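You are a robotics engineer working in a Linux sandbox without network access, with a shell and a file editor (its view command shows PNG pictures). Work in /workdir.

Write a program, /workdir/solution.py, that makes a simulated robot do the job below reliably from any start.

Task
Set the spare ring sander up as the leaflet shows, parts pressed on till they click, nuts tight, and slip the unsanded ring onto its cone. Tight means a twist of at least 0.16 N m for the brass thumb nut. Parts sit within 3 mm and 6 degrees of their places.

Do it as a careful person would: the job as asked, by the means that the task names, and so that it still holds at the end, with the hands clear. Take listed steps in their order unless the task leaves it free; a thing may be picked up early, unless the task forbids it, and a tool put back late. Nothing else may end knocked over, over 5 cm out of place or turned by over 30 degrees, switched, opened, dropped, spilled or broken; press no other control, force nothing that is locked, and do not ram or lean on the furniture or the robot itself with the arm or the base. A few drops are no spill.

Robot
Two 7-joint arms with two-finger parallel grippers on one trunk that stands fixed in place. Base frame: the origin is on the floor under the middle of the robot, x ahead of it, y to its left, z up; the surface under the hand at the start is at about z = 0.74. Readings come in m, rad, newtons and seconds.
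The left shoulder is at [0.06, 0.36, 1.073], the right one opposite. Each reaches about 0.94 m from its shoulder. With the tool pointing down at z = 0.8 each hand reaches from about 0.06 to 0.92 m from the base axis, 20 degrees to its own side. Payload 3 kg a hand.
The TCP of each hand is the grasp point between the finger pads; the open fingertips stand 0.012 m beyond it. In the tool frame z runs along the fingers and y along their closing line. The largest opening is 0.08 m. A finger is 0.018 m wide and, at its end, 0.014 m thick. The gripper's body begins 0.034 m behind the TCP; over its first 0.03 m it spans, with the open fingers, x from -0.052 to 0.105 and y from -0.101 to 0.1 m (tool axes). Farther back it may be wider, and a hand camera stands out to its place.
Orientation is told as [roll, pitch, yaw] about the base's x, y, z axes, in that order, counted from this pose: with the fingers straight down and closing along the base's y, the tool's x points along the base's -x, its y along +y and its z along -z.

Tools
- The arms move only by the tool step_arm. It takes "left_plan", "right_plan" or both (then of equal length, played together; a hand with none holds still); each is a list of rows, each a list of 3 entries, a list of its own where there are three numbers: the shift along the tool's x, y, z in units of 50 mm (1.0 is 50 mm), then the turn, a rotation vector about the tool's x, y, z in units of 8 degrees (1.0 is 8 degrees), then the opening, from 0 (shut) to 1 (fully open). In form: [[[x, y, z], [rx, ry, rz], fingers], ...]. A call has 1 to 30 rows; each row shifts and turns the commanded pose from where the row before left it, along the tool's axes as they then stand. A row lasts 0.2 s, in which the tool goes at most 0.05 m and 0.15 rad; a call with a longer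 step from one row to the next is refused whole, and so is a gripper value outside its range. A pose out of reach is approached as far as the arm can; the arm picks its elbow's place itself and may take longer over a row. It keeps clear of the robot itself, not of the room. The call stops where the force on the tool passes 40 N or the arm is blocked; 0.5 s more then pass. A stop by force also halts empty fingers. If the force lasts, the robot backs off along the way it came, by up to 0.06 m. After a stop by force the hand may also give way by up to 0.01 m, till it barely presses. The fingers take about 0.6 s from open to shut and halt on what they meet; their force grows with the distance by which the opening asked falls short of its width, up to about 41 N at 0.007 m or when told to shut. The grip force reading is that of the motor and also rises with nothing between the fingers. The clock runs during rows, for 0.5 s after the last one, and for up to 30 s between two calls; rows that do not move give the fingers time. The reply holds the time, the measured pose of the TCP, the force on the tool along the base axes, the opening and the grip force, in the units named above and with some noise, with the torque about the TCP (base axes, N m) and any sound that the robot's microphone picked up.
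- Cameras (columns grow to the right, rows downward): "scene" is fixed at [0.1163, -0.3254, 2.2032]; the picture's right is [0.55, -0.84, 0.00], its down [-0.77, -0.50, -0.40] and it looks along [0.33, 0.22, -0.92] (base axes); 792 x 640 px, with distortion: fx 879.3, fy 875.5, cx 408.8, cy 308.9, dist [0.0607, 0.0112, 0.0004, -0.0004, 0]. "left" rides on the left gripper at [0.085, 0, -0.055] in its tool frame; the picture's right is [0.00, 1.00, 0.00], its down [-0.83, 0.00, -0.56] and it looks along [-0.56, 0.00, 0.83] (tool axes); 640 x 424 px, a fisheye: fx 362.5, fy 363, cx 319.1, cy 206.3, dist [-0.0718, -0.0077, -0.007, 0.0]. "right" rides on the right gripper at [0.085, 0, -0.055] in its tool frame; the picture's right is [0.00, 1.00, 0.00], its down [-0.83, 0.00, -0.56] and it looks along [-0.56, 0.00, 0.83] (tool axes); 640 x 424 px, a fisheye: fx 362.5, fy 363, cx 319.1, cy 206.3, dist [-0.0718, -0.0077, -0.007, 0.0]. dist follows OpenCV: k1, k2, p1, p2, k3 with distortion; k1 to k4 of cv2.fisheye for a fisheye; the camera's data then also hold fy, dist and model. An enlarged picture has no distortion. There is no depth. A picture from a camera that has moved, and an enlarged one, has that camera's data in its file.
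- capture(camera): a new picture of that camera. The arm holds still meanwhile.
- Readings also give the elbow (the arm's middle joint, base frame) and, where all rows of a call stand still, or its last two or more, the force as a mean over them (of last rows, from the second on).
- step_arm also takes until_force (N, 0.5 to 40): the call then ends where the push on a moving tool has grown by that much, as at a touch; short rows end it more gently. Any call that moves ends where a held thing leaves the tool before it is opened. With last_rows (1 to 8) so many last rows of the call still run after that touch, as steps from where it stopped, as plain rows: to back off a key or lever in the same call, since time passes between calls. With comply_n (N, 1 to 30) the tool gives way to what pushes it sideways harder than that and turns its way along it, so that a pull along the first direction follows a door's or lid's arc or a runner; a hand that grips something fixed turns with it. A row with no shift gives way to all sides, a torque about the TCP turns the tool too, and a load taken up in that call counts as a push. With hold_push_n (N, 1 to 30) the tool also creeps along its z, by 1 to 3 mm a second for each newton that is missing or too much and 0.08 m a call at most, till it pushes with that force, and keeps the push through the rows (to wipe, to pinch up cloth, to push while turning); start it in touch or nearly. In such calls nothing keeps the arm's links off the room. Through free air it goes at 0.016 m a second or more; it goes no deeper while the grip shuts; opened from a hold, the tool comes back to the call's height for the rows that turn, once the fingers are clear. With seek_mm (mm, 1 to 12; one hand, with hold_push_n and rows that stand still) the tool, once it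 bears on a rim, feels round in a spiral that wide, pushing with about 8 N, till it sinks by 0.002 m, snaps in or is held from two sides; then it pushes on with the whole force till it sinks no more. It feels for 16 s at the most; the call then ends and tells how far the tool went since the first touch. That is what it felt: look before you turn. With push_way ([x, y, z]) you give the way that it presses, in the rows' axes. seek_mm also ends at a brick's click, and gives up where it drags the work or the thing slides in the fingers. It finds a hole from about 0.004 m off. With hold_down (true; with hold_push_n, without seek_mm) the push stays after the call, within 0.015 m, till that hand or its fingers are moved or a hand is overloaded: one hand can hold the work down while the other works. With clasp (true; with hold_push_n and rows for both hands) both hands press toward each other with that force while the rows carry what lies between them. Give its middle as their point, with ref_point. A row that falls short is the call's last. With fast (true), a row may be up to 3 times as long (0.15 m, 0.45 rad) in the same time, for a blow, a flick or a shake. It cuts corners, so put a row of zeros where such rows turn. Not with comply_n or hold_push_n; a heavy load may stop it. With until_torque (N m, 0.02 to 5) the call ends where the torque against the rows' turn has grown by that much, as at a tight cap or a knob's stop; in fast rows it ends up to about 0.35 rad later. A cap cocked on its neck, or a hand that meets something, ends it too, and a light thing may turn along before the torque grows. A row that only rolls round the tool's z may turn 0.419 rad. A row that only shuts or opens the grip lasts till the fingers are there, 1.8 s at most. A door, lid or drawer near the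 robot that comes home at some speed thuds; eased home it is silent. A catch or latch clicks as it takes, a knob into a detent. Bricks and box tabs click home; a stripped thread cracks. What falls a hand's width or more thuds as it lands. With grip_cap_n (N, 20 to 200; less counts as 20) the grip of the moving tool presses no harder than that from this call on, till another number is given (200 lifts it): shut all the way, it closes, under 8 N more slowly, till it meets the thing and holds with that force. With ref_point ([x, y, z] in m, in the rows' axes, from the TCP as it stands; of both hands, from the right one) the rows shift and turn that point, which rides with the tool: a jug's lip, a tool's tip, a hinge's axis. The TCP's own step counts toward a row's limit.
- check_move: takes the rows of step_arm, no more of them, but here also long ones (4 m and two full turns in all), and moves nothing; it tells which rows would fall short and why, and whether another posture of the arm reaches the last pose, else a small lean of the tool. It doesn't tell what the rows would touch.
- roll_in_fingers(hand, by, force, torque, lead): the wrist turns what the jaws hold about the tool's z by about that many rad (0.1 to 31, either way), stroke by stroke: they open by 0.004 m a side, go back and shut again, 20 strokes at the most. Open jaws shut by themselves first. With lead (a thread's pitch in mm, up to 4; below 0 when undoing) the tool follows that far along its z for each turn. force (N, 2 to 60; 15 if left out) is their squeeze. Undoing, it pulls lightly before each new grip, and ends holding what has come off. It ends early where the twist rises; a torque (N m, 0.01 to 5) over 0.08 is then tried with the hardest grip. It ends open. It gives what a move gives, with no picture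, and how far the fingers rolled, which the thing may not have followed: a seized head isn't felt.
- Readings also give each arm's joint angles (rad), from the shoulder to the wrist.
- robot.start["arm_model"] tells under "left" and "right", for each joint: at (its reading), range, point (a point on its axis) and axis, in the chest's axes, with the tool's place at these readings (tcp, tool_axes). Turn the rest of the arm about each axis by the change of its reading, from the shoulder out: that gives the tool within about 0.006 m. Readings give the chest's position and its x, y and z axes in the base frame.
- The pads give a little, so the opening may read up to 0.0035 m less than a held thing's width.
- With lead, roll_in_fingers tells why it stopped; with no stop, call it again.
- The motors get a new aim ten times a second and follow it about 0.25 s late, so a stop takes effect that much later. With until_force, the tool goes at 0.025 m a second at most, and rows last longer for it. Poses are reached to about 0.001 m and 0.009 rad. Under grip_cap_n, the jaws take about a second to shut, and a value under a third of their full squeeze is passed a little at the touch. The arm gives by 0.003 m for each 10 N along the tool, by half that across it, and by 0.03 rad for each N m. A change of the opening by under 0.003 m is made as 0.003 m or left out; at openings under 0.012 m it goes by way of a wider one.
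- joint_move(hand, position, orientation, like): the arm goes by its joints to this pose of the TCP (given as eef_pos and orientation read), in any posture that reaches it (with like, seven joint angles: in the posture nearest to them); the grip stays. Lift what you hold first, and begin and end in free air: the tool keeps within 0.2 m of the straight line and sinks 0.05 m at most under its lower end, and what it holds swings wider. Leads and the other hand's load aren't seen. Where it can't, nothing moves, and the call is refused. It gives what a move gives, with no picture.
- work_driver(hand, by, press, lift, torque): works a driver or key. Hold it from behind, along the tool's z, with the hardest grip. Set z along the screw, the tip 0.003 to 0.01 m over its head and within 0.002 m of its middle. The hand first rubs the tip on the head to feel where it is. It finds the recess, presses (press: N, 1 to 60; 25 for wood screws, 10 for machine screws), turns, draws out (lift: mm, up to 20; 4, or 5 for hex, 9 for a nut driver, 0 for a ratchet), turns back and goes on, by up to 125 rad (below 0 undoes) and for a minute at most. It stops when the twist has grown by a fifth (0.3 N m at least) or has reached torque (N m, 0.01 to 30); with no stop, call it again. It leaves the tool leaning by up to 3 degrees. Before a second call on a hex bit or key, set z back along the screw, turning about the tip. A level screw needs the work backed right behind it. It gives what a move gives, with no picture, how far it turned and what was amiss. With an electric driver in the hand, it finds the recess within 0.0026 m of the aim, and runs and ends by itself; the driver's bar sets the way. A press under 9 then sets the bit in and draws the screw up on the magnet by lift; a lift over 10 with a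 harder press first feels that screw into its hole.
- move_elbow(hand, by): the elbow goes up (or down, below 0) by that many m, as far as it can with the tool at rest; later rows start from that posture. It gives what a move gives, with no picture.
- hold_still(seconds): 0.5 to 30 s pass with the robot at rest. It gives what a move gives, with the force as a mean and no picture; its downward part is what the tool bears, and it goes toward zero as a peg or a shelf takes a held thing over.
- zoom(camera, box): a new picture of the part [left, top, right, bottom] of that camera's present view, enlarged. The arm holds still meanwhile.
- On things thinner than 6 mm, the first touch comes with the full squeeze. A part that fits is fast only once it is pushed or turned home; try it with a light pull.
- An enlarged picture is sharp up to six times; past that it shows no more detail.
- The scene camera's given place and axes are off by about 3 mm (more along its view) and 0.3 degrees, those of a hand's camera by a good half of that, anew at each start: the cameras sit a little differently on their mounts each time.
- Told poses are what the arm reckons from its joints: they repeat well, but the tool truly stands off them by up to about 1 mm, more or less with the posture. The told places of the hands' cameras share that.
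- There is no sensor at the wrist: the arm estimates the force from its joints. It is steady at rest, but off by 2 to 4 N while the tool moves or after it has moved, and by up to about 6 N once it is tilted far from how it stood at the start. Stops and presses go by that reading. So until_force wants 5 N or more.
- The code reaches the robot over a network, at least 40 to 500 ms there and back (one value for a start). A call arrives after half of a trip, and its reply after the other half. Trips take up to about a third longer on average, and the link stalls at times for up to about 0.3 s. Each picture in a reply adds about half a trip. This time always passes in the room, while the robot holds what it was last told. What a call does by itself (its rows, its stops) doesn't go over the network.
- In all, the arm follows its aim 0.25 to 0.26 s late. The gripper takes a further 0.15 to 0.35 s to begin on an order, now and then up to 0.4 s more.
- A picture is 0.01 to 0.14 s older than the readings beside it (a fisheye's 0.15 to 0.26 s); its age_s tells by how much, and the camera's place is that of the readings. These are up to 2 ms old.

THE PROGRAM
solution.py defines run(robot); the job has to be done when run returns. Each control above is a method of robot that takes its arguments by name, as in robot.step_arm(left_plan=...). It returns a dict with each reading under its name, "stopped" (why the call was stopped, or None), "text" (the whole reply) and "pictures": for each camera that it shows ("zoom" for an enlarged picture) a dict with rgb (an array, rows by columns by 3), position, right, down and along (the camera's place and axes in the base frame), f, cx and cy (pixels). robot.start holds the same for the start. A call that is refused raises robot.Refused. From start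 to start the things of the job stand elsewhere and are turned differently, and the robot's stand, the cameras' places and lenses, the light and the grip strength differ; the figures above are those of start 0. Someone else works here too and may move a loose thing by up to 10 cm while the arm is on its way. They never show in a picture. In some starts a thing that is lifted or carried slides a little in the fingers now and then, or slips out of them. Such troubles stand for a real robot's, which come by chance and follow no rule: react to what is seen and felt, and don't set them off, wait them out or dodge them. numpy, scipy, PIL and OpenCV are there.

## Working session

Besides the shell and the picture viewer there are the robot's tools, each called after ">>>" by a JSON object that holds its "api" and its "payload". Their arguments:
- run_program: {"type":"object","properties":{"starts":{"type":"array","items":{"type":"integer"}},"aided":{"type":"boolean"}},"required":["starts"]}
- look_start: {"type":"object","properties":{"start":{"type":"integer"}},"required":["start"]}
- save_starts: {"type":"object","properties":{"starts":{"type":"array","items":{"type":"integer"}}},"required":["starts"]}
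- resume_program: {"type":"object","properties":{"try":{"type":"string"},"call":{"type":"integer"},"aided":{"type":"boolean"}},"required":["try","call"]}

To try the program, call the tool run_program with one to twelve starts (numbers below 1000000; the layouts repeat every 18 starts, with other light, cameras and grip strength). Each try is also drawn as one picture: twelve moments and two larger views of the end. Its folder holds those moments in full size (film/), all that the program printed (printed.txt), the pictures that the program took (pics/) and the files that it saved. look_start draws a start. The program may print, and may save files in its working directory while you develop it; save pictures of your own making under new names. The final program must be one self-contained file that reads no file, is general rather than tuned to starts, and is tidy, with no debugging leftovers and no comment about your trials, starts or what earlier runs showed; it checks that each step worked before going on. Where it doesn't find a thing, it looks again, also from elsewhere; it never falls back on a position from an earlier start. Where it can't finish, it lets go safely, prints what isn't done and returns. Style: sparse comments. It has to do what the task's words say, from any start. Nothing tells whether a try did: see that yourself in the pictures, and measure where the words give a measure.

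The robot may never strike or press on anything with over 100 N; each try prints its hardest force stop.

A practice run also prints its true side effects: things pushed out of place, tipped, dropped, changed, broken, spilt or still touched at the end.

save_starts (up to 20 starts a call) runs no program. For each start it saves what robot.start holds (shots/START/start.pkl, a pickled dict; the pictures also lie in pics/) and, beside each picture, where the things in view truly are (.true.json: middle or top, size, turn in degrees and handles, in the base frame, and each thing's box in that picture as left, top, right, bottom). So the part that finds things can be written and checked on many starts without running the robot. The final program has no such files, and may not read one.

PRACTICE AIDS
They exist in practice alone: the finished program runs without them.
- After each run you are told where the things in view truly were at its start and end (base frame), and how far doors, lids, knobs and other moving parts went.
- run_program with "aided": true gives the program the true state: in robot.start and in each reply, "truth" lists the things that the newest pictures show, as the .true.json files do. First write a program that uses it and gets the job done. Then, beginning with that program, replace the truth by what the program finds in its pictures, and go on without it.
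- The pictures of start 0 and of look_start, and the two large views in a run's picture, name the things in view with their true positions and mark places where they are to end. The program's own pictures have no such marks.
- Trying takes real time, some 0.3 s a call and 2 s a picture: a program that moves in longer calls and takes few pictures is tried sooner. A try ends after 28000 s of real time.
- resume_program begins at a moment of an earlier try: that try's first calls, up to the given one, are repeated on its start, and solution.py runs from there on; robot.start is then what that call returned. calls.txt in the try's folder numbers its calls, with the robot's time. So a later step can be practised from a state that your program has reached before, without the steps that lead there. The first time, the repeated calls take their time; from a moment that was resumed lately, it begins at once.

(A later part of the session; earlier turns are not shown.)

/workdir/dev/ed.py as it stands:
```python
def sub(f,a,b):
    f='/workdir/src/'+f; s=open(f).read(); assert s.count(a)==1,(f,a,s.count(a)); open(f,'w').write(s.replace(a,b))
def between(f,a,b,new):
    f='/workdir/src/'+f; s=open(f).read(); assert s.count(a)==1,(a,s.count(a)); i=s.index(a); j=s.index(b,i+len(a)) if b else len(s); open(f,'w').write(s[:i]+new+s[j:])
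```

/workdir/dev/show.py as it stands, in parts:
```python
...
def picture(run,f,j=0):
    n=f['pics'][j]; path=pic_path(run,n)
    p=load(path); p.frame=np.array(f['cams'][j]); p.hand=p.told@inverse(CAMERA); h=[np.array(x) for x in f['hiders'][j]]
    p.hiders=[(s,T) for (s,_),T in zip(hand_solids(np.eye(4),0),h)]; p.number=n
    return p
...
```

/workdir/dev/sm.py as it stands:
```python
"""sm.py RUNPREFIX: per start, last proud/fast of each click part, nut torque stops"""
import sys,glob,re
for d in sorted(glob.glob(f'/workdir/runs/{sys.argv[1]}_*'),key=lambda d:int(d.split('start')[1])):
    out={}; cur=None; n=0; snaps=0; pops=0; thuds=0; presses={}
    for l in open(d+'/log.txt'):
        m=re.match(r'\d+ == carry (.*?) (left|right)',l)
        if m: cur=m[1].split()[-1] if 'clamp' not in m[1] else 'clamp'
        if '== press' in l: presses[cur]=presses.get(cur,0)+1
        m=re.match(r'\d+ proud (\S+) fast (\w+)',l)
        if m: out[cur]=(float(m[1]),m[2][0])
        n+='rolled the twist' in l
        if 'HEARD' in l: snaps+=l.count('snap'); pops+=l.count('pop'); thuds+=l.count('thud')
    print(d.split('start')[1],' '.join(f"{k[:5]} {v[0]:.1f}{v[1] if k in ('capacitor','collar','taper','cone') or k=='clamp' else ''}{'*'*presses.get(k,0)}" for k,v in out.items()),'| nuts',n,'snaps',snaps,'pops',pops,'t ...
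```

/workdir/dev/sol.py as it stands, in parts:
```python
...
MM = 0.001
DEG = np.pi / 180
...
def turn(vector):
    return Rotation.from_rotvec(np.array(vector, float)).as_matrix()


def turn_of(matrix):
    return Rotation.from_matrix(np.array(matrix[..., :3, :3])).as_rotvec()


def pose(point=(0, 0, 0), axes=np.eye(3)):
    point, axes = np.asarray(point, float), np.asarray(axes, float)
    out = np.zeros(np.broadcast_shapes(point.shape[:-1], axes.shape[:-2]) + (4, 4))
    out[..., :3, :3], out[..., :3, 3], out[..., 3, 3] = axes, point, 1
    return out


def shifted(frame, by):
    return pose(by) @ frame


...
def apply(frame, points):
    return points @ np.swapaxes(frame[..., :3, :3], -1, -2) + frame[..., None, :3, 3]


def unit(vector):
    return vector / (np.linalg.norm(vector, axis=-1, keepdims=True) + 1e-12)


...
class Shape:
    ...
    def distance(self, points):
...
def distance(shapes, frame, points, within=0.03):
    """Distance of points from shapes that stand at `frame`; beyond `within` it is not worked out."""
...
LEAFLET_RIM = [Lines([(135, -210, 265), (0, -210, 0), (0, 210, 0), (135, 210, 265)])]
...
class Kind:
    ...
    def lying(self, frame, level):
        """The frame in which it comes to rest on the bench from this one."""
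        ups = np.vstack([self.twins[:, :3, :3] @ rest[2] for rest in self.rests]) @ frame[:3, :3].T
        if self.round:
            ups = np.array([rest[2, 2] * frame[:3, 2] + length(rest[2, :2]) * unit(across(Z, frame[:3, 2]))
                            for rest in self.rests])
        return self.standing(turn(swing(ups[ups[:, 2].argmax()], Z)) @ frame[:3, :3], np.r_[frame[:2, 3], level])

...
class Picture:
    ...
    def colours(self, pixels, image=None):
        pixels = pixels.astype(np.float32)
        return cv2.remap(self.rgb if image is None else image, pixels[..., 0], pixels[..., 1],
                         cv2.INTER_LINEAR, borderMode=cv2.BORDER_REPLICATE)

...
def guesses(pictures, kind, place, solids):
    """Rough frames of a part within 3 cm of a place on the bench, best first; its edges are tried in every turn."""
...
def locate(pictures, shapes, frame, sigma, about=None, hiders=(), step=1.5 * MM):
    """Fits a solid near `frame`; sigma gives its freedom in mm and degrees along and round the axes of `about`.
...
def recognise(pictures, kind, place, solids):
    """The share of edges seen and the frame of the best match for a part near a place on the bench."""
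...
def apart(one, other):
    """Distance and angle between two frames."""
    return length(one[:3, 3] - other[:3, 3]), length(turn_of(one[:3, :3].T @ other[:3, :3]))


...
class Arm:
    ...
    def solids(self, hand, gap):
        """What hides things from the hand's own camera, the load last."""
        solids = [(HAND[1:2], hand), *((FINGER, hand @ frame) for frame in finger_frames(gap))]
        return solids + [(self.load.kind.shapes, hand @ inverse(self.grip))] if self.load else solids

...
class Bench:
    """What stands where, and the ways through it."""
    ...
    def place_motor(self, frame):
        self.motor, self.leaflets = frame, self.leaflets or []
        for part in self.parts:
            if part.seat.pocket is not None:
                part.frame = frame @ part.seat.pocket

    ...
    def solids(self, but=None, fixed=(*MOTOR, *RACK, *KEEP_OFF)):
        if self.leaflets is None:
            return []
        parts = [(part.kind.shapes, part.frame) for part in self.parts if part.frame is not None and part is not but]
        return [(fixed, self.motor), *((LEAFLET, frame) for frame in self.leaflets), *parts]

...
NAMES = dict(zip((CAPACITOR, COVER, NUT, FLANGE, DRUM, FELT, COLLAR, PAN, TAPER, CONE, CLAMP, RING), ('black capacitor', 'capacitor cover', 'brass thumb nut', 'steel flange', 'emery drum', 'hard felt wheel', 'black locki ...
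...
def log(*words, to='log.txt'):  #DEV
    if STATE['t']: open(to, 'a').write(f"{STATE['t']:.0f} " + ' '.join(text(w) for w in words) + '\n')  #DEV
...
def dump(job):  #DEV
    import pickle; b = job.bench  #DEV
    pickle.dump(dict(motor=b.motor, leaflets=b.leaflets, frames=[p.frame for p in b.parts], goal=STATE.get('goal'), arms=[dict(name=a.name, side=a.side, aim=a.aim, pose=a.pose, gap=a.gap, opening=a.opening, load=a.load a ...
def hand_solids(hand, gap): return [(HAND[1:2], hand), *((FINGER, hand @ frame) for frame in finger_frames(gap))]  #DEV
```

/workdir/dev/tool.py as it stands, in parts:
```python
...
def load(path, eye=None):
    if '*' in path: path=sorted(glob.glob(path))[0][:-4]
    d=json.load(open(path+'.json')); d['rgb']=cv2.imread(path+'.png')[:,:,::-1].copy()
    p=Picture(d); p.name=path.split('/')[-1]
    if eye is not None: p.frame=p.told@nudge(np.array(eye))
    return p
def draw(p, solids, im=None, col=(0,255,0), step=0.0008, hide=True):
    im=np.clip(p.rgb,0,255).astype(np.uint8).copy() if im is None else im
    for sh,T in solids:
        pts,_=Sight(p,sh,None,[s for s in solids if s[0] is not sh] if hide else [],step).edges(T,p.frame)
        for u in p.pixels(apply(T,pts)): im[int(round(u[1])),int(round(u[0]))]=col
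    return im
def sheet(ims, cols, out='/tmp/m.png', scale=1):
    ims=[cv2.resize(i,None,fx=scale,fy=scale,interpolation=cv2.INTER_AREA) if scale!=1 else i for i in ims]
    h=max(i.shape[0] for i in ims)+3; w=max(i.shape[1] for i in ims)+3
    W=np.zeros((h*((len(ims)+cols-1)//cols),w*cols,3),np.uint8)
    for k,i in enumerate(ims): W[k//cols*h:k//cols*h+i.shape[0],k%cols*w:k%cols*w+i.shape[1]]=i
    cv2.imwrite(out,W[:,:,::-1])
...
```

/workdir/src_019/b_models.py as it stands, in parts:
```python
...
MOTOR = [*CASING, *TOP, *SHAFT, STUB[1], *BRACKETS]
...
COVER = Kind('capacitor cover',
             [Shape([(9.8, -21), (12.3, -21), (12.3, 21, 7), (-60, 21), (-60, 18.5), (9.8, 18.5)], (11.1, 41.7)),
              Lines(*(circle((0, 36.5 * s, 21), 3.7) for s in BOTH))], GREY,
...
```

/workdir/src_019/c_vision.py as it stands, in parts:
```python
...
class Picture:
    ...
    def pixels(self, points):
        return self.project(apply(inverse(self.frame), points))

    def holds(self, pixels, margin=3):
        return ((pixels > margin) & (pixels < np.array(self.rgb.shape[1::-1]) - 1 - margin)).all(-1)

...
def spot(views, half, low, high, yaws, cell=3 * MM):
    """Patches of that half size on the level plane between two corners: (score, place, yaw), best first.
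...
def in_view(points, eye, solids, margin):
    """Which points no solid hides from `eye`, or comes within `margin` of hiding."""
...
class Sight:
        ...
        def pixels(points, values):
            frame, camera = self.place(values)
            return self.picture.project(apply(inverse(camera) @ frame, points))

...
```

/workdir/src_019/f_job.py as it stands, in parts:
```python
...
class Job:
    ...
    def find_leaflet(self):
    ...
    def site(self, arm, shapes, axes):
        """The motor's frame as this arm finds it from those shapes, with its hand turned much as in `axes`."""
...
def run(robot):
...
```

View /tmp/m45.png

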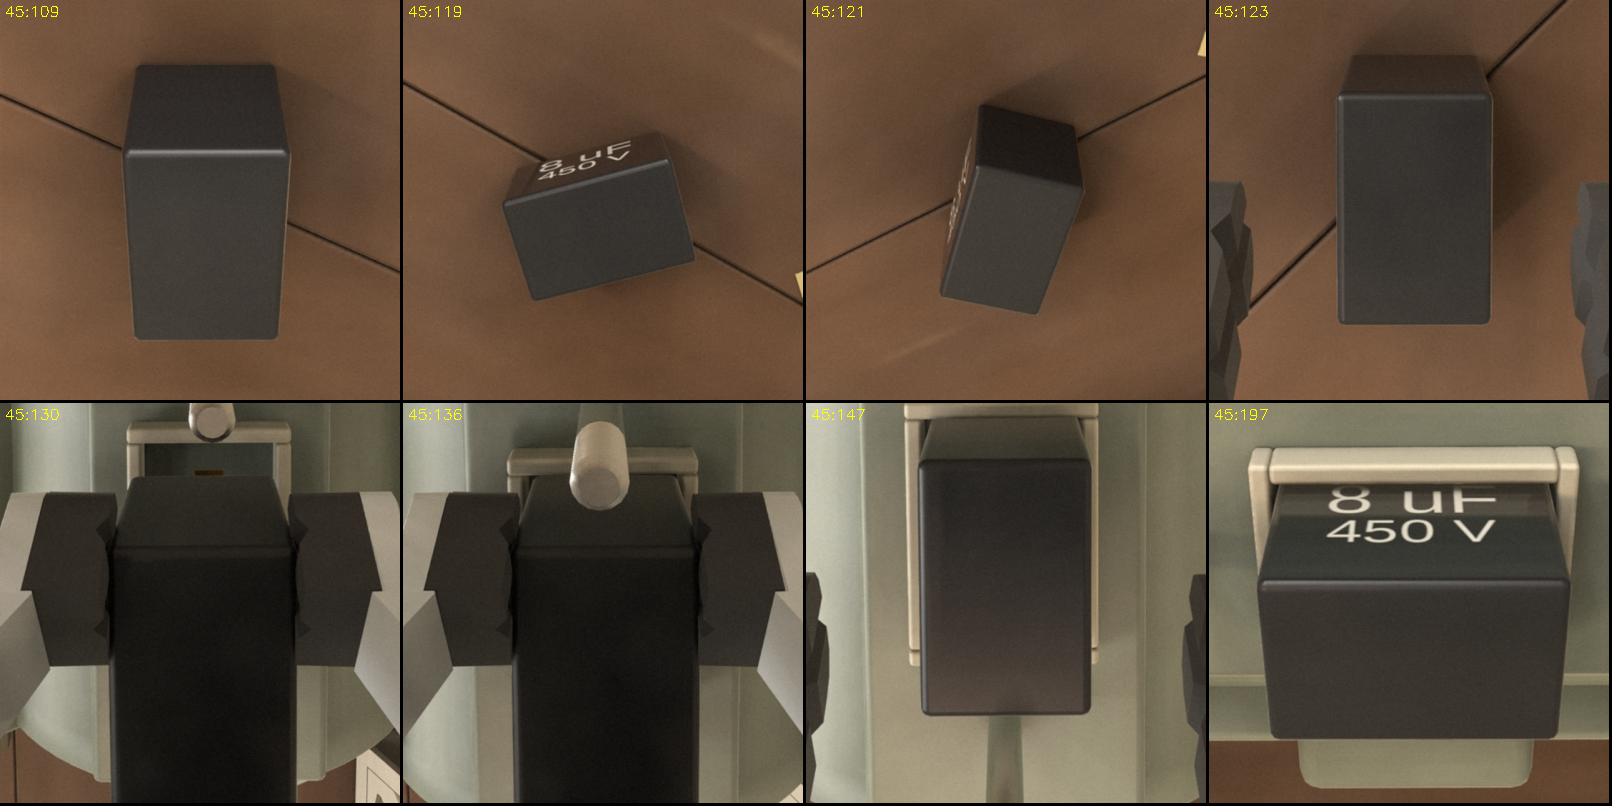

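View /tmp/m53.png

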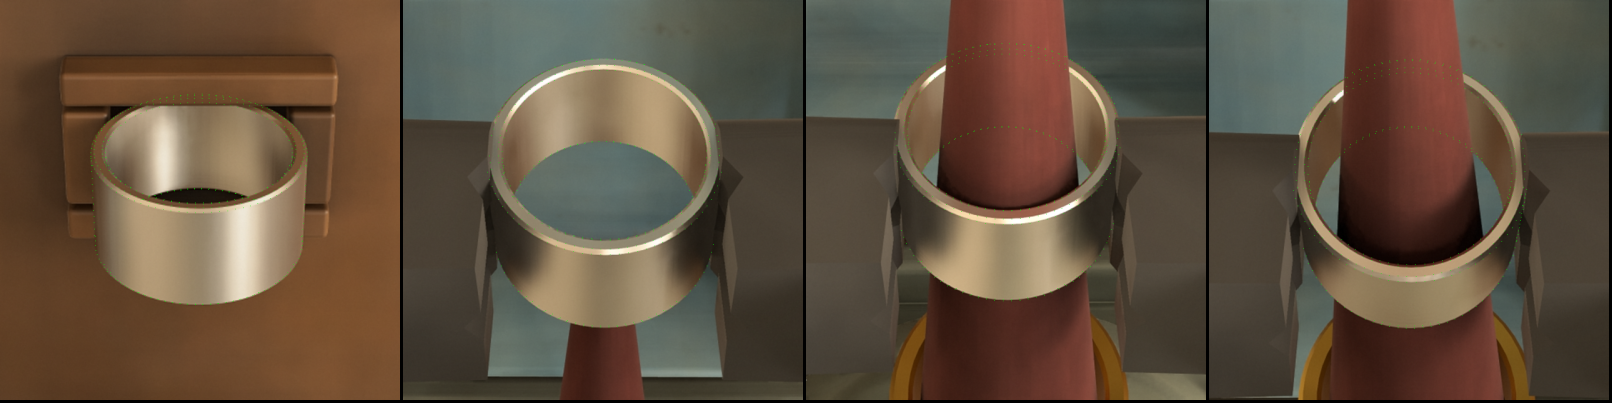

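```bash
cd /workdir/dev; export OMP_NUM_THREADS=1 OPENBLAS_NUM_THREADS=1; python sm.py 016 | sed 's/.*| //' | tr '\n' ';'; cat > t45.py <<'E'
"""leaflet fit on recorded overviews"""
from show import *
from multiprocessing import Pool
def setup(run):
    F=fits(run); m=[f for f in F if f['name']=='MOTOR'][-1]
    job=Job.__new__(Job); job.bench=Bench(); job.overview=[]
    for j in range(len(m['pics'])):
        p=picture(run,m,j); p.hiders=hand_solids(p.hand,.08); job.overview.append(p)
    job.bench.place_motor(np.array(m['frame'])); return job
def one(run):
    job=setup(run); got=[]; real=sol.locate
    def loc(*a,**k): r=real(*a,**k); got.append(r[1]); return r
    sol.locate=loc; t=time.time(); job.find_leaflet(); sol.locate=real
    f=job.bench.leaflets[0]; n=int(run.split('start')[1])
    return n%18,n,np.round((f-job.bench.motor)[:2,3]*1000).tolist(),round(turn_of(f)[2]/DEG,1),round(max(got),2),round(time.time()-t)
if __name__=='__main__':
    runs=[os.path.basename(d) for k in sys.argv[1:] for d in glob.glob(f'/workdir/runs/{k}_*')]
    with Pool(2) as p: print('; '.join(f'L{o[0]} {o[2][0]:.0f} {o[2][1]:.0f} {o[3]} s{o[4]} {o[5]}s' for o in sorted(p.map(one,runs,1))))
E
python - <<'E'
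from ed import *
between('f_job.py',"            frame = pose(place - 12 * MM * X, turn(Z * yaw))","    def site(","""            frames = [pose(place - 12 * MM * X, turn(Z * yaw)) @ pose(Y * along) for along in np.arange(-3, 4) * 0.035]
            for sigma in ((6, 25, 0, 0, 0, 2), (3, 8, 0, 0, 0, 1)):
                fits = [locate(self.overview, LEAFLET_RIM, frame, sigma, hiders=solids, step=8 * MM) for frame in frames]
                frames = [frame for frame, _ in sorted(fits, key=lambda each: -each[1])[:3]]
            bench.leaflets.append(frames[0])

""")
E
time python t45.py 016 019
```

```text
nuts 2 snaps 5 pops 0 thuds 0;nuts 2 snaps 5 pops 0 thuds 0;nuts 2 snaps 5 pops 0 thuds 0;nuts 2 snaps 5 pops 0 thuds 0;nuts 2 snaps 5 pops 0 thuds 0;nuts 2 snaps 5 pops 0 thuds 0;nuts 2 snaps 4 pops 0 thuds 0;nuts 2 snaps 5 pops 0 thuds 0;nuts 2 snaps 5 pops 0 thuds 0;nuts 0 snaps 1 pops 0 thuds 0;nuts 2 snaps 5 pops 0 thuds 0;nuts 2 snaps 5 pops 0 thuds 0;L0 106 -304 2.6 s0.51 3s; L1 115 -294 -1.1 s0.71 3s; L2 113 -211 -1.2 s0.64 3s; L3 81 -349 -9.8 s0.69 3s; L4 90 -364 -0.6 s0.68 3s; L5 88 -252 -2.4 s0.7 3s; L6 103 -360 -3.3 s0.78 2s; L7 102 -355 -0.6 s0.67 2s; L8 110 -269 2.3 s0.66 3s; L9 68 -372 -0.6 s0.7 3s; L10 93 -253 -3.2 s0.59 3s; L11 74 -338 -11.0 s0.68 2s; L12 104 -360 -2.4 s0.75 2s; L12 104 -358 -2.3 s0.78 2s; L13 102 -319 3.0 s0.67 3s; L13 102 -317 3.3 s0.66 3s; L14 87 -365 -7.3 s0.71 2s; L14 86 -365 -7.1 s0.72 2s; L15 111 -271 2.2 s0.64 3s; L15 110 -270 2.1 s0.65 3s; L16 110 -302 1.1 s0.67 3s; L16 110 -303 0.8 s0.69 3s; L17 86 -409 6.5 s0.74 3s; L17 86 -412 6.4 s0.69 3s
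real	0m34.659s
user	1m4.349s
sys	0m0.735s
```

```bash
cd /workdir/dev; export OMP_NUM_THREADS=1 OPENBLAS_NUM_THREADS=1; python - <<'E'
from t45 import *
ims=[]
for run in ('016_start36','016_start38','019_start46'):
    job=setup(run); job.find_leaflet()
    for p in job.overview[1:3]:
        ims.append(draw(p,[(LEAFLET_RIM,job.bench.leaflets[0])],step=.004)[170:])
sheet(ims,2)
E
```

```text
(no output)
```

View /tmp/m.png

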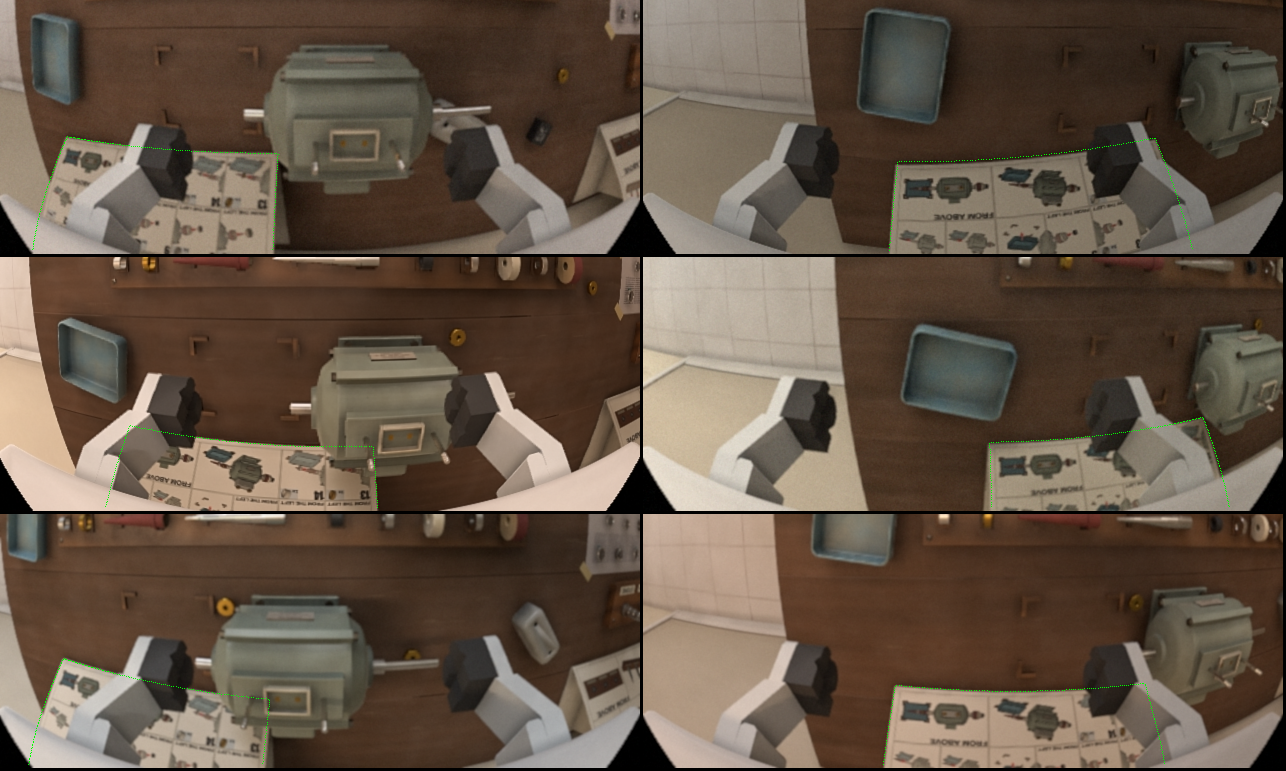

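```bash
cd /workdir/dev; export OMP_NUM_THREADS=1 OPENBLAS_NUM_THREADS=1; python - <<'E'
from ed import *
sub('b_models.py',"(-60, 18.5), (9.8, 18.5)]","(-60, 18.5), (9.8, 18.5, 4.5)]")
E
cat > t46.py <<'E'
"""re-run recognise on the recorded identify pairs of one kind"""
from show import *
import re
from multiprocessing import Pool
def pairs(run,name):
    F=fits(run); m=[f for f in F if f['name']=='MOTOR'][-1]; L=[f for f in F if f['name']=='LEAFLET_RIM'][-1]; last=None; out=[]
    for l in open(f'/workdir/runs/{run}/log.txt'):
        x=re.match(r'\d+ fit (.*?) \[(\d+) (\d+)\]',l)
        if x: last=x
        y=re.match(r'\d+ identify \[(.*?)\] share (\S+) \[(.*?)\]',l)
        if y and last[1]==name:
            f=next(f for f in F if f['pics']==[int(last[2]),int(last[3])])
            out.append((run,f,m,L,np.array(y[1].split(),float)/1000,float(y[2]),np.array(y[3].split(),float)/1000))
    return out
def scene(item):
    run,f,m,L,place,old,at=item; b=Bench(); b.place_motor(np.array(m['frame'])); b.leaflets=[np.array(L['frame'])]
    ps=[picture(run,f,j) for j in (0,1)]
    for p in ps: p.hiders=hand_solids(p.hand,.08)
    kind=next(k for k in NAMES if k.name==f['name']); part=next(p for p in b.parts if p.kind is kind)
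    return b,ps,kind,part
def one(item):
    run,f,m,L,place,old,at=item; b,ps,kind,part=scene(item)
    s,fr=recognise(ps,kind,np.r_[place[:2],b.level],b.solids(part,MOTOR))
    return run[-2:],f['pics'],old,round(s,2),np.round((fr-b.motor)[:3,3]*1000).astype(int).tolist(),fr
if __name__=='__main__':
    items=[i for k in ('016','019') for d in sorted(glob.glob(f'/workdir/runs/{k}_*')) for i in pairs(os.path.basename(d),sys.argv[1]) if i[5]>=float(sys.argv[2])]
    with Pool(2) as p: out=p.map(one,items,1)
    pickle.dump((items,out),open('/tmp/id.pkl','wb'))
    print('; '.join(f'{o[0]}:{o[1][0]} {o[2]}>{o[3]} {o[4][0]},{o[4][1]},{o[4][2]}' for o in out))
E
time python t46.py "capacitor cover" 0.44
```

```text
30:37 0.49>0.52 -57,257,23; 30:152 0.78>0.52 -40,330,21; 31:37 0.9>0.92 113,214,21; 32:37 0.69>0.82 169,149,21; 32:116 0.61>0.74 101,138,21; 32:135 0.6>0.38 -137,527,27; 32:164 0.78>0.88 30,139,21; 32:176 0.81>0.6 -53,134,23; 32:188 0.53>0.5 -114,191,23; 32:194 0.76>0.57 -97,117,23; 32:206 0.76>0.51 -77,132,21; 32:217 0.76>0.56 -66,158,23; 32:242 0.6>0.69 -65,237,21; 32:256 0.55>0.56 -103,556,37; 32:277 0.55>0.52 208,527,47; 33:37 0.69>0.79 18,336,21; 34:80 0.61>0.57 129,406,23; 34:117 0.59>0.55 46,-654,47; 35:37 0.84>0.54 -16,342,23; 36:39 0.61>0.77 57,172,21; 36:52 0.49>0.51 48,-623,23; 37:37 0.77>0.49 91,170,21; 38:52 0.47>0.47 178,-19,28; 38:56 0.44>0.41 112,545,52; 38:74 0.86>0.64 -325,202,23; 39:36 0.69>0.53 -149,424,23; 39:207 0.44>0.42 120,550,52; 39:370 0.52>0.52 -156,180,23; 39:394 0.47>0.52 -106,160,23; 39:418 0.5>0.16 -471,-15,23; 40:38 0.49>0.56 23,358,24; 40:165 0.8>0.89 -39,407,21; 41:37 0.83>0.5 58,273,24; 41:108 0.72>0.83 115,319,21; 42:40 0.79>0.93 3,220,21; 43:45 0.7>0.89 -1,417,21; 44:44 0.8>0.54 30,232,23; 45:44 0.72>0.89 61,416,21; 46:52 0.5>0.61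 8,394,21; 46:58 0.64>0.64 216,-60,23; 47:41 0.48>0.46 64,332,21; 47:81 0.51>0.47 63,333,21; 47:87 0.53>0.53 173,551,23; 47:111 0.46>0.49 93,-612,23; 47:253 0.8>0.61 -11,339,23; 48:44 0.49>0.32 128,547,25; 48:49 0.83>0.53 -59,257,23; 49:42 0.81>0.86 113,213,21; 50:40 0.77>0.85 170,149,21; 50:121 0.84>0.59 103,139,23; 50:132 0.83>0.92 30,139,21; 50:143 0.79>0.6 -44,137,21; 50:155 0.79>0.6 -61,141,23; 50:167 0.55>0.63 -66,216,23; 50:171 0.51>0.57 -66,217,23; 50:195 0.58>0.44 -148,-221,29; 50:222 0.75>0.63 -65,216,24; 51:40 0.58>0.57 14,335,23; 51:49 0.44>0.46 163,546,28; 51:74 0.49>0.48 215,547,28; 52:43 0.64>0.48 129,407,23; 53:39 0.86>0.89 -19,339,20
real	3m25.774s
user	6m36.464s
sys	0m2.494s
```

```bash
cd /workdir/dev; export OMP_NUM_THREADS=1 OPENBLAS_NUM_THREADS=1; cat > t47.py <<'E'
from t46 import *
items,out=pickle.load(open('/tmp/id.pkl','rb')); ims=[]
for it,o in zip(items,out):
    if f'{o[0]}:{o[1][0]}' not in sys.argv[1:]: continue
    b,ps,kind,part=scene(it); so=b.solids(part,MOTOR); s=''
    for g in guesses(ps,kind,np.r_[it[4][:2],b.level],so):
        f,sh=locate(ps,kind.shapes,g,[1+kind.size/MM/12]*3+[5]*3,hiders=so); s+=f' up{np.round(g[2,:3]).astype(int)}z{(g[2,3]-b.level)*1000:.0f}>{sh:.2f}'
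    print(o[0],s); ims.append(draw(ps[0],[(kind.shapes,o[5])],step=.0005))
sheet(ims,4,scale=.6)
E
python t47.py 37:37 35:37 47:41 46:52 52:43 51:40 30:37 39:36
```

```text
30  up[ 0  0 -1]z21>0.51 up[ 0  0 -1]z21>0.51 up[-1  0  0]z23>0.51 up[1 0 0]z23>0.44 up[ 0  0 -1]z21>0.51 up[1 0 0]z23>0.52 up[1 0 0]z23>0.41
35  up[ 0  0 -1]z21>0.43 up[ 0  0 -1]z21>0.45 up[-1  0  0]z23>0.32 up[-1  0  0]z23>0.36 up[-1  0  0]z23>0.53 up[-1  0  0]z23>0.54 up[ 0  0 -1]z21>0.45
37  up[ 0  0 -1]z21>0.49 up[ 0  0 -1]z21>0.49 up[1 0 0]z23>0.45 up[-1  0  0]z23>0.39 up[ 0  0 -1]z21>0.34 up[ 0  0 -1]z21>0.26 up[1 0 0]z23>0.32
39  up[ 0  0 -1]z21>0.45 up[1 0 0]z23>0.43 up[-1  0  0]z23>0.53 up[ 0  0 -1]z21>0.45 up[1 0 0]z23>0.45 up[1 0 0]z23>0.32 up[ 0  0 -1]z21>0.45
46  up[ 0  0 -1]z21>0.45 up[1 0 0]z23>0.56 up[ 0  0 -1]z21>0.45 up[ 0  0 -1]z21>0.44 up[0 0 1]z21>0.61 up[1 0 0]z23>0.29 up[1 0 0]z23>0.32
47  up[ 0  0 -1]z21>0.44 up[ 0  0 -1]z21>0.44 up[-1  0  0]z23>0.38 up[1 0 0]z23>0.39 up[ 0  0 -1]z21>0.18 up[ 0  0 -1]z21>0.20 up[1 0 0]z23>0.35
51  up[ 0  0 -1]z21>0.44 up[1 0 0]z23>0.37 up[ 0  0 -1]z21>0.44 up[-1  0  0]z23>0.57 up[-1  0  0]z23>0.37 up[1 0 0]z23>0.57 up[ 0  0 -1]z21>0.44
52  up[ 0  0 -1]z21>0.43 up[ 0  0 -1]z21>0.43 up[-1  0  0]z23>0.31 up[-1  0  0]z23>0.48 up[1 0 0]z23>0.31 up[ 0  0 -1]z21>0.16 up[ 0  0 -1]z21>0.14
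```

```bash
cd /workdir/dev; export OMP_NUM_THREADS=1 OPENBLAS_NUM_THREADS=1; grep -h " eye " ../runs/019_*/log.txt | awk '{printf "%s ", $NF}'; echo; grep " eye \|fit TOP" ../runs/019_start4[67]/log.txt | cut -c9-150 | head -8; python - <<'E'
from ed import *
between('c_vision.py',"    found = []\n    for k in np.argsort(-scores.max(1)):","def spot(","""    found = []
    for k in np.argsort(-scores.max(1)):
        frame = shifted(frames[k], offsets[scores[k].argmax()])
        points = apply(frame, kind.points)
        lying_so = sum(other[2, :3] @ frame[2, :3] > 0.99 for other in found)
        if len(found) < 8 and lying_so < max(2, 6 // len(kind.rests)) and all(
                distance(kind.shapes, other, points).max() > 2 * cell for other in found):
            found.append(frame)
    return found


""")
E
time python t46.py "capacitor cover" 0.44
```

```text
0.98 0.97 0.98 0.98 0.98 0.98 0.98 0.98 0.98 0.98 0.98 0.97 0.98 0.98 0.98 0.99 0.98 0.98 0.98 0.98 0.98 0.98 0.98 0.98 
019_start46/log.txt:13 eye left [0.60 0.50 0.90 1.30 -1.00 1.30] 0.98
019_start46/log.txt:36 eye right [0.80 -1.50 -0.00 2.30 -1.80 0.50] 0.98
019_start46/log.txt:56 fit TOP [27 29] share 0.54 moved [1.44 0.25 0.81] [0.00 0.00 -0.04 -0.00 0.00 -0.00] at [787.9 -0.92 740.2] 0.02
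019_start47/log.txt:13 eye left [2.20 0.90 1.90 1.10 -1.00 0.20] 0.98
019_start47/log.txt:34 eye right [0.50 -1.10 0.50 3.10 0.70 0.80] 0.97
019_start47/log.txt:62 fit TOP [28 31] share 0.54 moved [0.87 1.12 -1.59] [0.00 0.00 0.07 0.00 0.00 0.00] at [787.6 100.7 738.5] 0.21
019_start47/log.txt:587 fit TOP [193 195] share 0.66 moved [-0.11 -1.23 0.53] [0.00 0.00 0.06 -0.00 0.01 0.00] at [787.5 99.5 740.6] 0.27
019_start47/log.txt:756 fit TOP [266 268] share 0.62 moved [-0.06 -0.06 -0.43] [0.00 0.00 -0.22 -0.00 0.00 0.00] at [787.5 100.7 739.7] -0.01
30:37 0.49>0.95 -55,257,22; 30:152 0.78>0.9 -40,331,22; 31:37 0.9>0.92 113,214,21; 32:37 0.69>0.83 169,149,21; 32:116 0.61>0.74 101,138,21; 32:135 0.6>0.39 -138,534,21; 32:164 0.78>0.88 30,139,21; 32:176 0.81>0.89 -48,134,21; 32:188 0.53>0.48 -113,204,23; 32:194 0.76>0.87 -95,119,21; 32:206 0.76>0.9 -77,132,21; 32:217 0.76>0.91 -64,158,21; 32:242 0.6>0.69 -65,237,21; 32:256 0.55>0.55 -103,555,41; 32:277 0.55>0.52 185,552,23; 33:37 0.69>0.8 18,336,21; 34:80 0.61>0.7 131,404,21; 34:117 0.59>0.55 46,-654,48; 35:37 0.84>0.87 -19,340,20; 36:39 0.61>0.77 57,172,21; 36:52 0.49>0.44 48,-633,23; 37:37 0.77>0.92 95,166,21; 38:52 0.47>0.47 178,-19,28; 38:56 0.44>0.4 113,546,52; 38:74 0.86>0.92 -327,203,21; 39:36 0.69>0.81 -147,423,20; 39:207 0.44>0.42 117,548,52; 39:370 0.52>0.52 -156,182,23; 39:394 0.47>0.52 -106,162,23; 39:418 0.5>0.21 -476,-14,23; 40:38 0.49>0.64 24,360,21; 40:165 0.8>0.89 -39,407,21; 41:37 0.83>0.91 54,275,21; 41:108 0.72>0.83 115,319,21; 42:40 0.79>0.92 3,220,21; 43:45 0.7>0.89 -1,417,21; 44:44 0.8>0.9 27,228,21; 45:44 0.72>0.89 61,416,21; 46:52 0.5>0.62 8,394,21; 46:58 0.64>0.64 216,-60,23; 47:41 0.48>0.86 63,331,21; 47:81 0.51>0.93 63,331,21; 47:87 0.53>0.53 173,551,23; 47:111 0.46>0.5 99,-612,23; 47:253 0.8>0.93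 -12,342,21; 48:44 0.49>0.48 161,548,29; 48:49 0.83>0.94 -56,257,21; 49:42 0.81>0.87 113,213,21; 50:40 0.77>0.85 170,149,21; 50:121 0.84>0.96 101,138,21; 50:132 0.83>0.92 30,139,21; 50:143 0.79>0.9 -42,136,21; 50:155 0.79>0.87 -62,141,21; 50:167 0.55>0.91 -61,216,21; 50:171 0.51>0.9 -61,216,22; 50:195 0.58>0.55 -150,-228,29; 50:222 0.75>0.92 -61,215,21; 51:40 0.58>0.65 17,336,21; 51:49 0.44>0.46 162,546,28; 51:74 0.49>0.45 234,547,28; 52:43 0.64>0.74 131,403,21; 53:39 0.86>0.89 -19,339,20
real	3m15.560s
user	6m14.503s
sys	0m2.388s
```

```bash
cd /workdir/dev; export OMP_NUM_THREADS=1 OPENBLAS_NUM_THREADS=1; python - <<'E'
from ed import *
between('c_vision.py',"    share, frame = max(map(tried, guesses(",None,"""    share, frame = max(map(tried, guesses(pictures, kind, place, solids)), key=lambda each: each[0])
    level, lift = kind.lying(frame, place[2]), apply(frame, kind.points)[:, 2].min() - place[2]
    if apart(frame, level)[1] < 8 * DEG and lift < 4 * MM:
        level, level_share = locate(pictures, kind.shapes, level, (loose, loose, 0.6, 0, 0, 2), hiders=solids)
        frame = level if level_share > 0.7 * share else frame
    singly = [locate([each], kind.shapes, frame, [0.7] * 3 + [1] * 3, hiders=solids)[1] for each in pictures]
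    return np.mean(singly) * shown(frame), shifted(frame, Z * max(0, place[2] - MM - apply(frame, kind.points)[:, 2].min()))
""")
between('c_vision.py',"    def tried(guess):","    share, frame = max(map","""    def shown(frame):
        points = apply(frame, kind.points[::len(kind.points) // 40 + 1])
        seen = [each.holds(each.pixels(points)) & in_view(points, each.frame[:3, 3], solids + each.hiders, 0) for each in pictures]
        return min(1, np.mean(seen) / 0.6)

    def tried(guess):
        frame, share = locate(pictures, kind.shapes, guess, [1 + loose] * 3 + [5] * 3, hiders=solids)
        return share * shown(frame), frame

""")
E
python t46.py "capacitor cover" 0.44;  python t46.py "capacitor" 0.0; cp /tmp/id.pkl /tmp/id_cap.pkl; python t46.py "thumb nut" 0.0
```

```text
30:37 0.49>0.96 -55,257,22; 30:152 0.78>0.9 -40,330,22; 31:37 0.9>0.96 113,214,21; 32:37 0.69>0.88 169,149,20; 32:116 0.61>0.91 101,138,21; 32:135 0.6>0.33 -138,534,21; 32:164 0.78>0.9 30,139,21; 32:176 0.81>0.89 -48,134,21; 32:188 0.53>0.41 -116,208,26; 32:194 0.76>0.87 -95,119,21; 32:206 0.76>0.94 -77,132,21; 32:217 0.76>0.92 -64,158,21; 32:242 0.6>0.89 -65,237,22; 32:256 0.55>0.48 -103,556,37; 32:277 0.55>0.52 194,553,23; 33:37 0.69>0.94 18,336,21; 34:80 0.61>0.9 131,404,21; 34:117 0.59>0.4 44,-654,45; 35:37 0.84>0.9 -19,340,20; 36:39 0.61>0.92 57,172,22; 36:52 0.49>0.4 48,-625,24; 37:37 0.77>0.92 95,166,20; 38:52 0.47>0.48 178,-19,27; 38:56 0.44>0.49 159,548,28; 38:74 0.86>0.96 -327,203,21; 39:36 0.69>0.92 -147,423,20; 39:207 0.44>0.32 163,555,21; 39:370 0.52>0.52 -155,176,24; 39:394 0.47>0.42 -106,152,25; 39:418 0.5>0.24 -476,-14,23; 40:38 0.49>0.95 24,360,21; 40:165 0.8>0.89 -39,407,22; 41:37 0.83>0.93 55,275,22; 41:108 0.72>0.97 115,320,21; 42:40 0.79>0.94 3,220,21; 43:45 0.7>0.92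 -1,417,21; 44:44 0.8>0.92 27,228,20; 45:44 0.72>0.9 61,416,21; 46:52 0.5>0.89 8,394,21; 46:58 0.64>0.47 219,-59,26; 47:41 0.48>0.89 63,331,22; 47:81 0.51>0.91 63,331,22; 47:87 0.53>0.52 170,551,24; 47:111 0.46>0.5 98,-614,28; 47:253 0.8>0.93 -12,342,21; 48:44 0.49>0.32 128,551,24; 48:49 0.83>0.97 -56,257,20; 49:42 0.81>0.96 113,213,20; 50:40 0.77>0.89 169,149,21; 50:121 0.84>0.95 101,138,21; 50:132 0.83>0.93 30,139,21; 50:143 0.79>0.9 -42,136,22; 50:155 0.79>0.86 -62,141,22; 50:167 0.55>0.9 -61,216,22; 50:171 0.51>0.92 -62,216,22; 50:195 0.58>0.49 -151,-223,28; 50:222 0.75>0.92 -61,215,21; 51:40 0.58>0.91 17,336,21; 51:49 0.44>0.48 162,546,27; 51:74 0.49>0.48 216,546,27; 52:43 0.64>0.92 130,403,22; 53:39 0.86>0.9 -19,339,20
30:33 0.74>0.84 -86,349,13; 31:33 0.78>0.81 87,295,13; 31:73 0.91>0.92 -35,261,13; 32:33 0.87>0.88 14,343,12; 33:33 0.85>0.87 -229,437,13; 34:33 0.58>0.54 -237,414,15; 34:40 0.37>0.38 98,378,16; 34:46 0.4>0.41 143,431,19; 34:71 0.42>0.54 -170,176,21; 34:76 0.38>0.37 143,431,19; 35:32 0.93>0.93 -304,219,12; 36:35 0.84>0.85 84,339,12; 37:33 0.83>0.96 131,455,12; 38:34 0.36>0.35 -67,-507,16; 38:43 0.62>0.74 94,48,13; 38:48 0.44>0.44 238,40,20; 38:102 0.74>0.9 80,89,12; 38:113 0.77>0.92 24,143,12; 38:125 0.73>0.83 -35,187,12; 39:32 0.84>0.87 -91,189,12; 40:33 0.85>0.85 -186,438,13; 40:104 0.96>0.96 -114,415,17; 41:33 0.81>0.87 37,437,12; 42:36 0.83>0.84 -103,160,12; 43:41 0.76>0.76 86,255,12; 44:40 0.91>0.9 81,123,12; 44:72 0.81>0.86 20,172,12; 44:83 0.72>0.83 19,171,12; 44:95 0.75>0.76 19,171,12; 44:109 0.63>0.79 -40,158,13; 44:115 0.34>0.34 -171,182,22; 44:119 0.25>0.35 56,208,21; 44:131 0.7>0.81 -79,172,12; 45:40 0.79>0.82 -104,450,13; 45:86 0.63>0.82 -96,437,15; 45:94 0.51>0.37 -152,302,13; 45:104 0.44>0.46 117,550,17; 45:119 0.78>0.82 -88,436,15; 46:38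 0.47>0.47 182,-55,15; 46:45 0.79>0.75 87,72,13; 46:89 0.74>0.85 104,153,13; 46:100 0.89>0.89 111,224,13; 47:37 0.92>0.91 26,133,12; 47:144 0.77>0.83 -51,139,12; 47:155 0.89>0.92 -88,150,13; 48:40 0.67>0.84 -87,351,13; 48:99 0.9>0.9 -40,452,15; 49:38 0.87>0.83 87,294,12; 50:36 0.84>0.85 15,343,12; 51:36 0.82>0.82 -229,437,13; 52:35 0.82>0.82 -237,416,13; 53:34 0.93>0.94 -304,219,13
30:76 0.78>0.93 -260,347,7; 30:80 0.9>0.91 20,194,9; 31:41 0.83>0.9 -29,126,7; 31:45 0.79>0.89 105,379,9; 32:41 0.81>0.93 44,215,8; 32:45 0.91>0.9 -356,194,9; 33:41 0.88>0.9 107,118,8; 33:45 0.92>0.92 52,202,9; 33:120 0.84>0.9 32,133,8; 33:131 0.86>0.91 -32,149,8; 34:122 0.88>0.87 -125,458,8; 34:126 0.87>0.93 -102,106,8; 35:41 0.77>0.9 67,153,7; 35:45 0.9>0.93 -250,157,7; 35:122 0.88>0.89 65,170,11; 36:81 0.82>0.9 -13,370,8; 36:85 0.75>0.92 -370,118,8; 37:41 0.8>0.93 111,284,7; 37:45 0.85>0.91 -322,-27,7; 38:78 0.92>0.93 -137,395,7; 38:82 0.7>0.94 -63,114,8; 39:41 0.74>0.88 131,216,7; 39:45 0.93>0.92 -301,236,7; 40:75 0.86>0.91 120,203,8; 40:79 0.93>0.93 -20,226,8; 41:41 0.9>0.89 -42,329,8; 41:45 0.9>0.89 -101,275,9; 42:44 0.7>0.76 -156,398,8; 42:49 0.96>0.97 -286,266,9; 42:159 0.92>0.92 -156,397,9; 42:205 0.85>0.87 -251,226,12; 43:49 0.91>0.9 1,263,8; 43:53 0.86>0.93 -63,133,7; 44:48 0.92>0.93 42,340,7; 44:52 0.89>0.88 -284,233,8; 45:48 0.94>0.92 -347,146,7; 45:54 0.91>0.89 84,78,7; 45:263 0.79>0.88 77,114,7; 45:350 0.8>0.86 73,127,7; 45:380 0.22>0.15 26,130,35; 45:388 0.88>0.88 70,125,7; 45:399 0.8>0.87 3,164,8; 45:414 0.91>0.91 3,165,7; 45:426 0.81>0.91 3,165,7; 46:62 0.8>0.89 -50,-96,7; 46:67 0.74>0.88 29,168,7; 47:122 0.93>0.91 -56,222,8; 47:126 0.94>0.95 -326,164,8; 48:53 0.84>0.93 19,194,7; 48:57 0.91>0.92 -261,347,8; 49:46 0.9>0.9 -29,126,7; 49:50 0.86>0.88 106,378,7; 50:44 0.9>0.91 45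,215,8; 50:48 0.88>0.87 -355,194,9; 50:286 0.9>0.89 -416,243,9; 51:82 0.87>0.88 51,202,8; 51:86 0.94>0.95 106,118,7; 51:194 0.72>0.87 80,187,8; 52:54 0.88>0.86 -124,457,8; 52:58 0.91>0.91 -101,106,8; 53:43 0.81>0.9 69,152,7; 53:47 0.92>0.93 -250,156,8
```

```bash
cd /workdir/dev; export OMP_NUM_THREADS=1 OPENBLAS_NUM_THREADS=1; cat > t48.py <<'E'
from t46 import *
items,out=pickle.load(open('/tmp/id_cap.pkl','rb')); ims=[]; faces=[]
for it,o in zip(items,out):
    b,ps,kind,part=scene(it); f=o[5]
    if f'{o[0]}:{o[1][0]}'=='34:33': ims+=[draw(p,[(kind.shapes,f)],step=.001) for p in ps]
    if o[3]<.7: continue
    for p in ps:
        for s in (1,-1):
            facing=unit(p.frame[:3,3]-f[:3,3]-s*.013*f[:3,0])@f[:3,0]*s
            if facing<.1: continue
            g=np.stack(np.broadcast_arrays(13.*s,s*np.linspace(-20,20,100),np.linspace(16,-16,80)[:,None]),-1)*MM
            im=p.colours(p.pixels(apply(f,g))); im=np.clip(im*1.3,0,255).astype(np.uint8); cv2.putText(im,f'{facing:.2f}',(2,10),0,.35,(255,255,0),1); faces.append(im)
sheet(faces,14,'/tmp/f.png'); sheet(ims,2,scale=.7)
a,b=cv2.imread('/tmp/f.png'),cv2.imread('/tmp/m.png'); w=max(a.shape[1],b.shape[1])
cv2.imwrite('/tmp/m.png',np.vstack([np.pad(i,((0,0),(0,w-i.shape[1]),(0,0))) for i in (a,b)]))
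E
python t48.py
```

```text
(no output)
```

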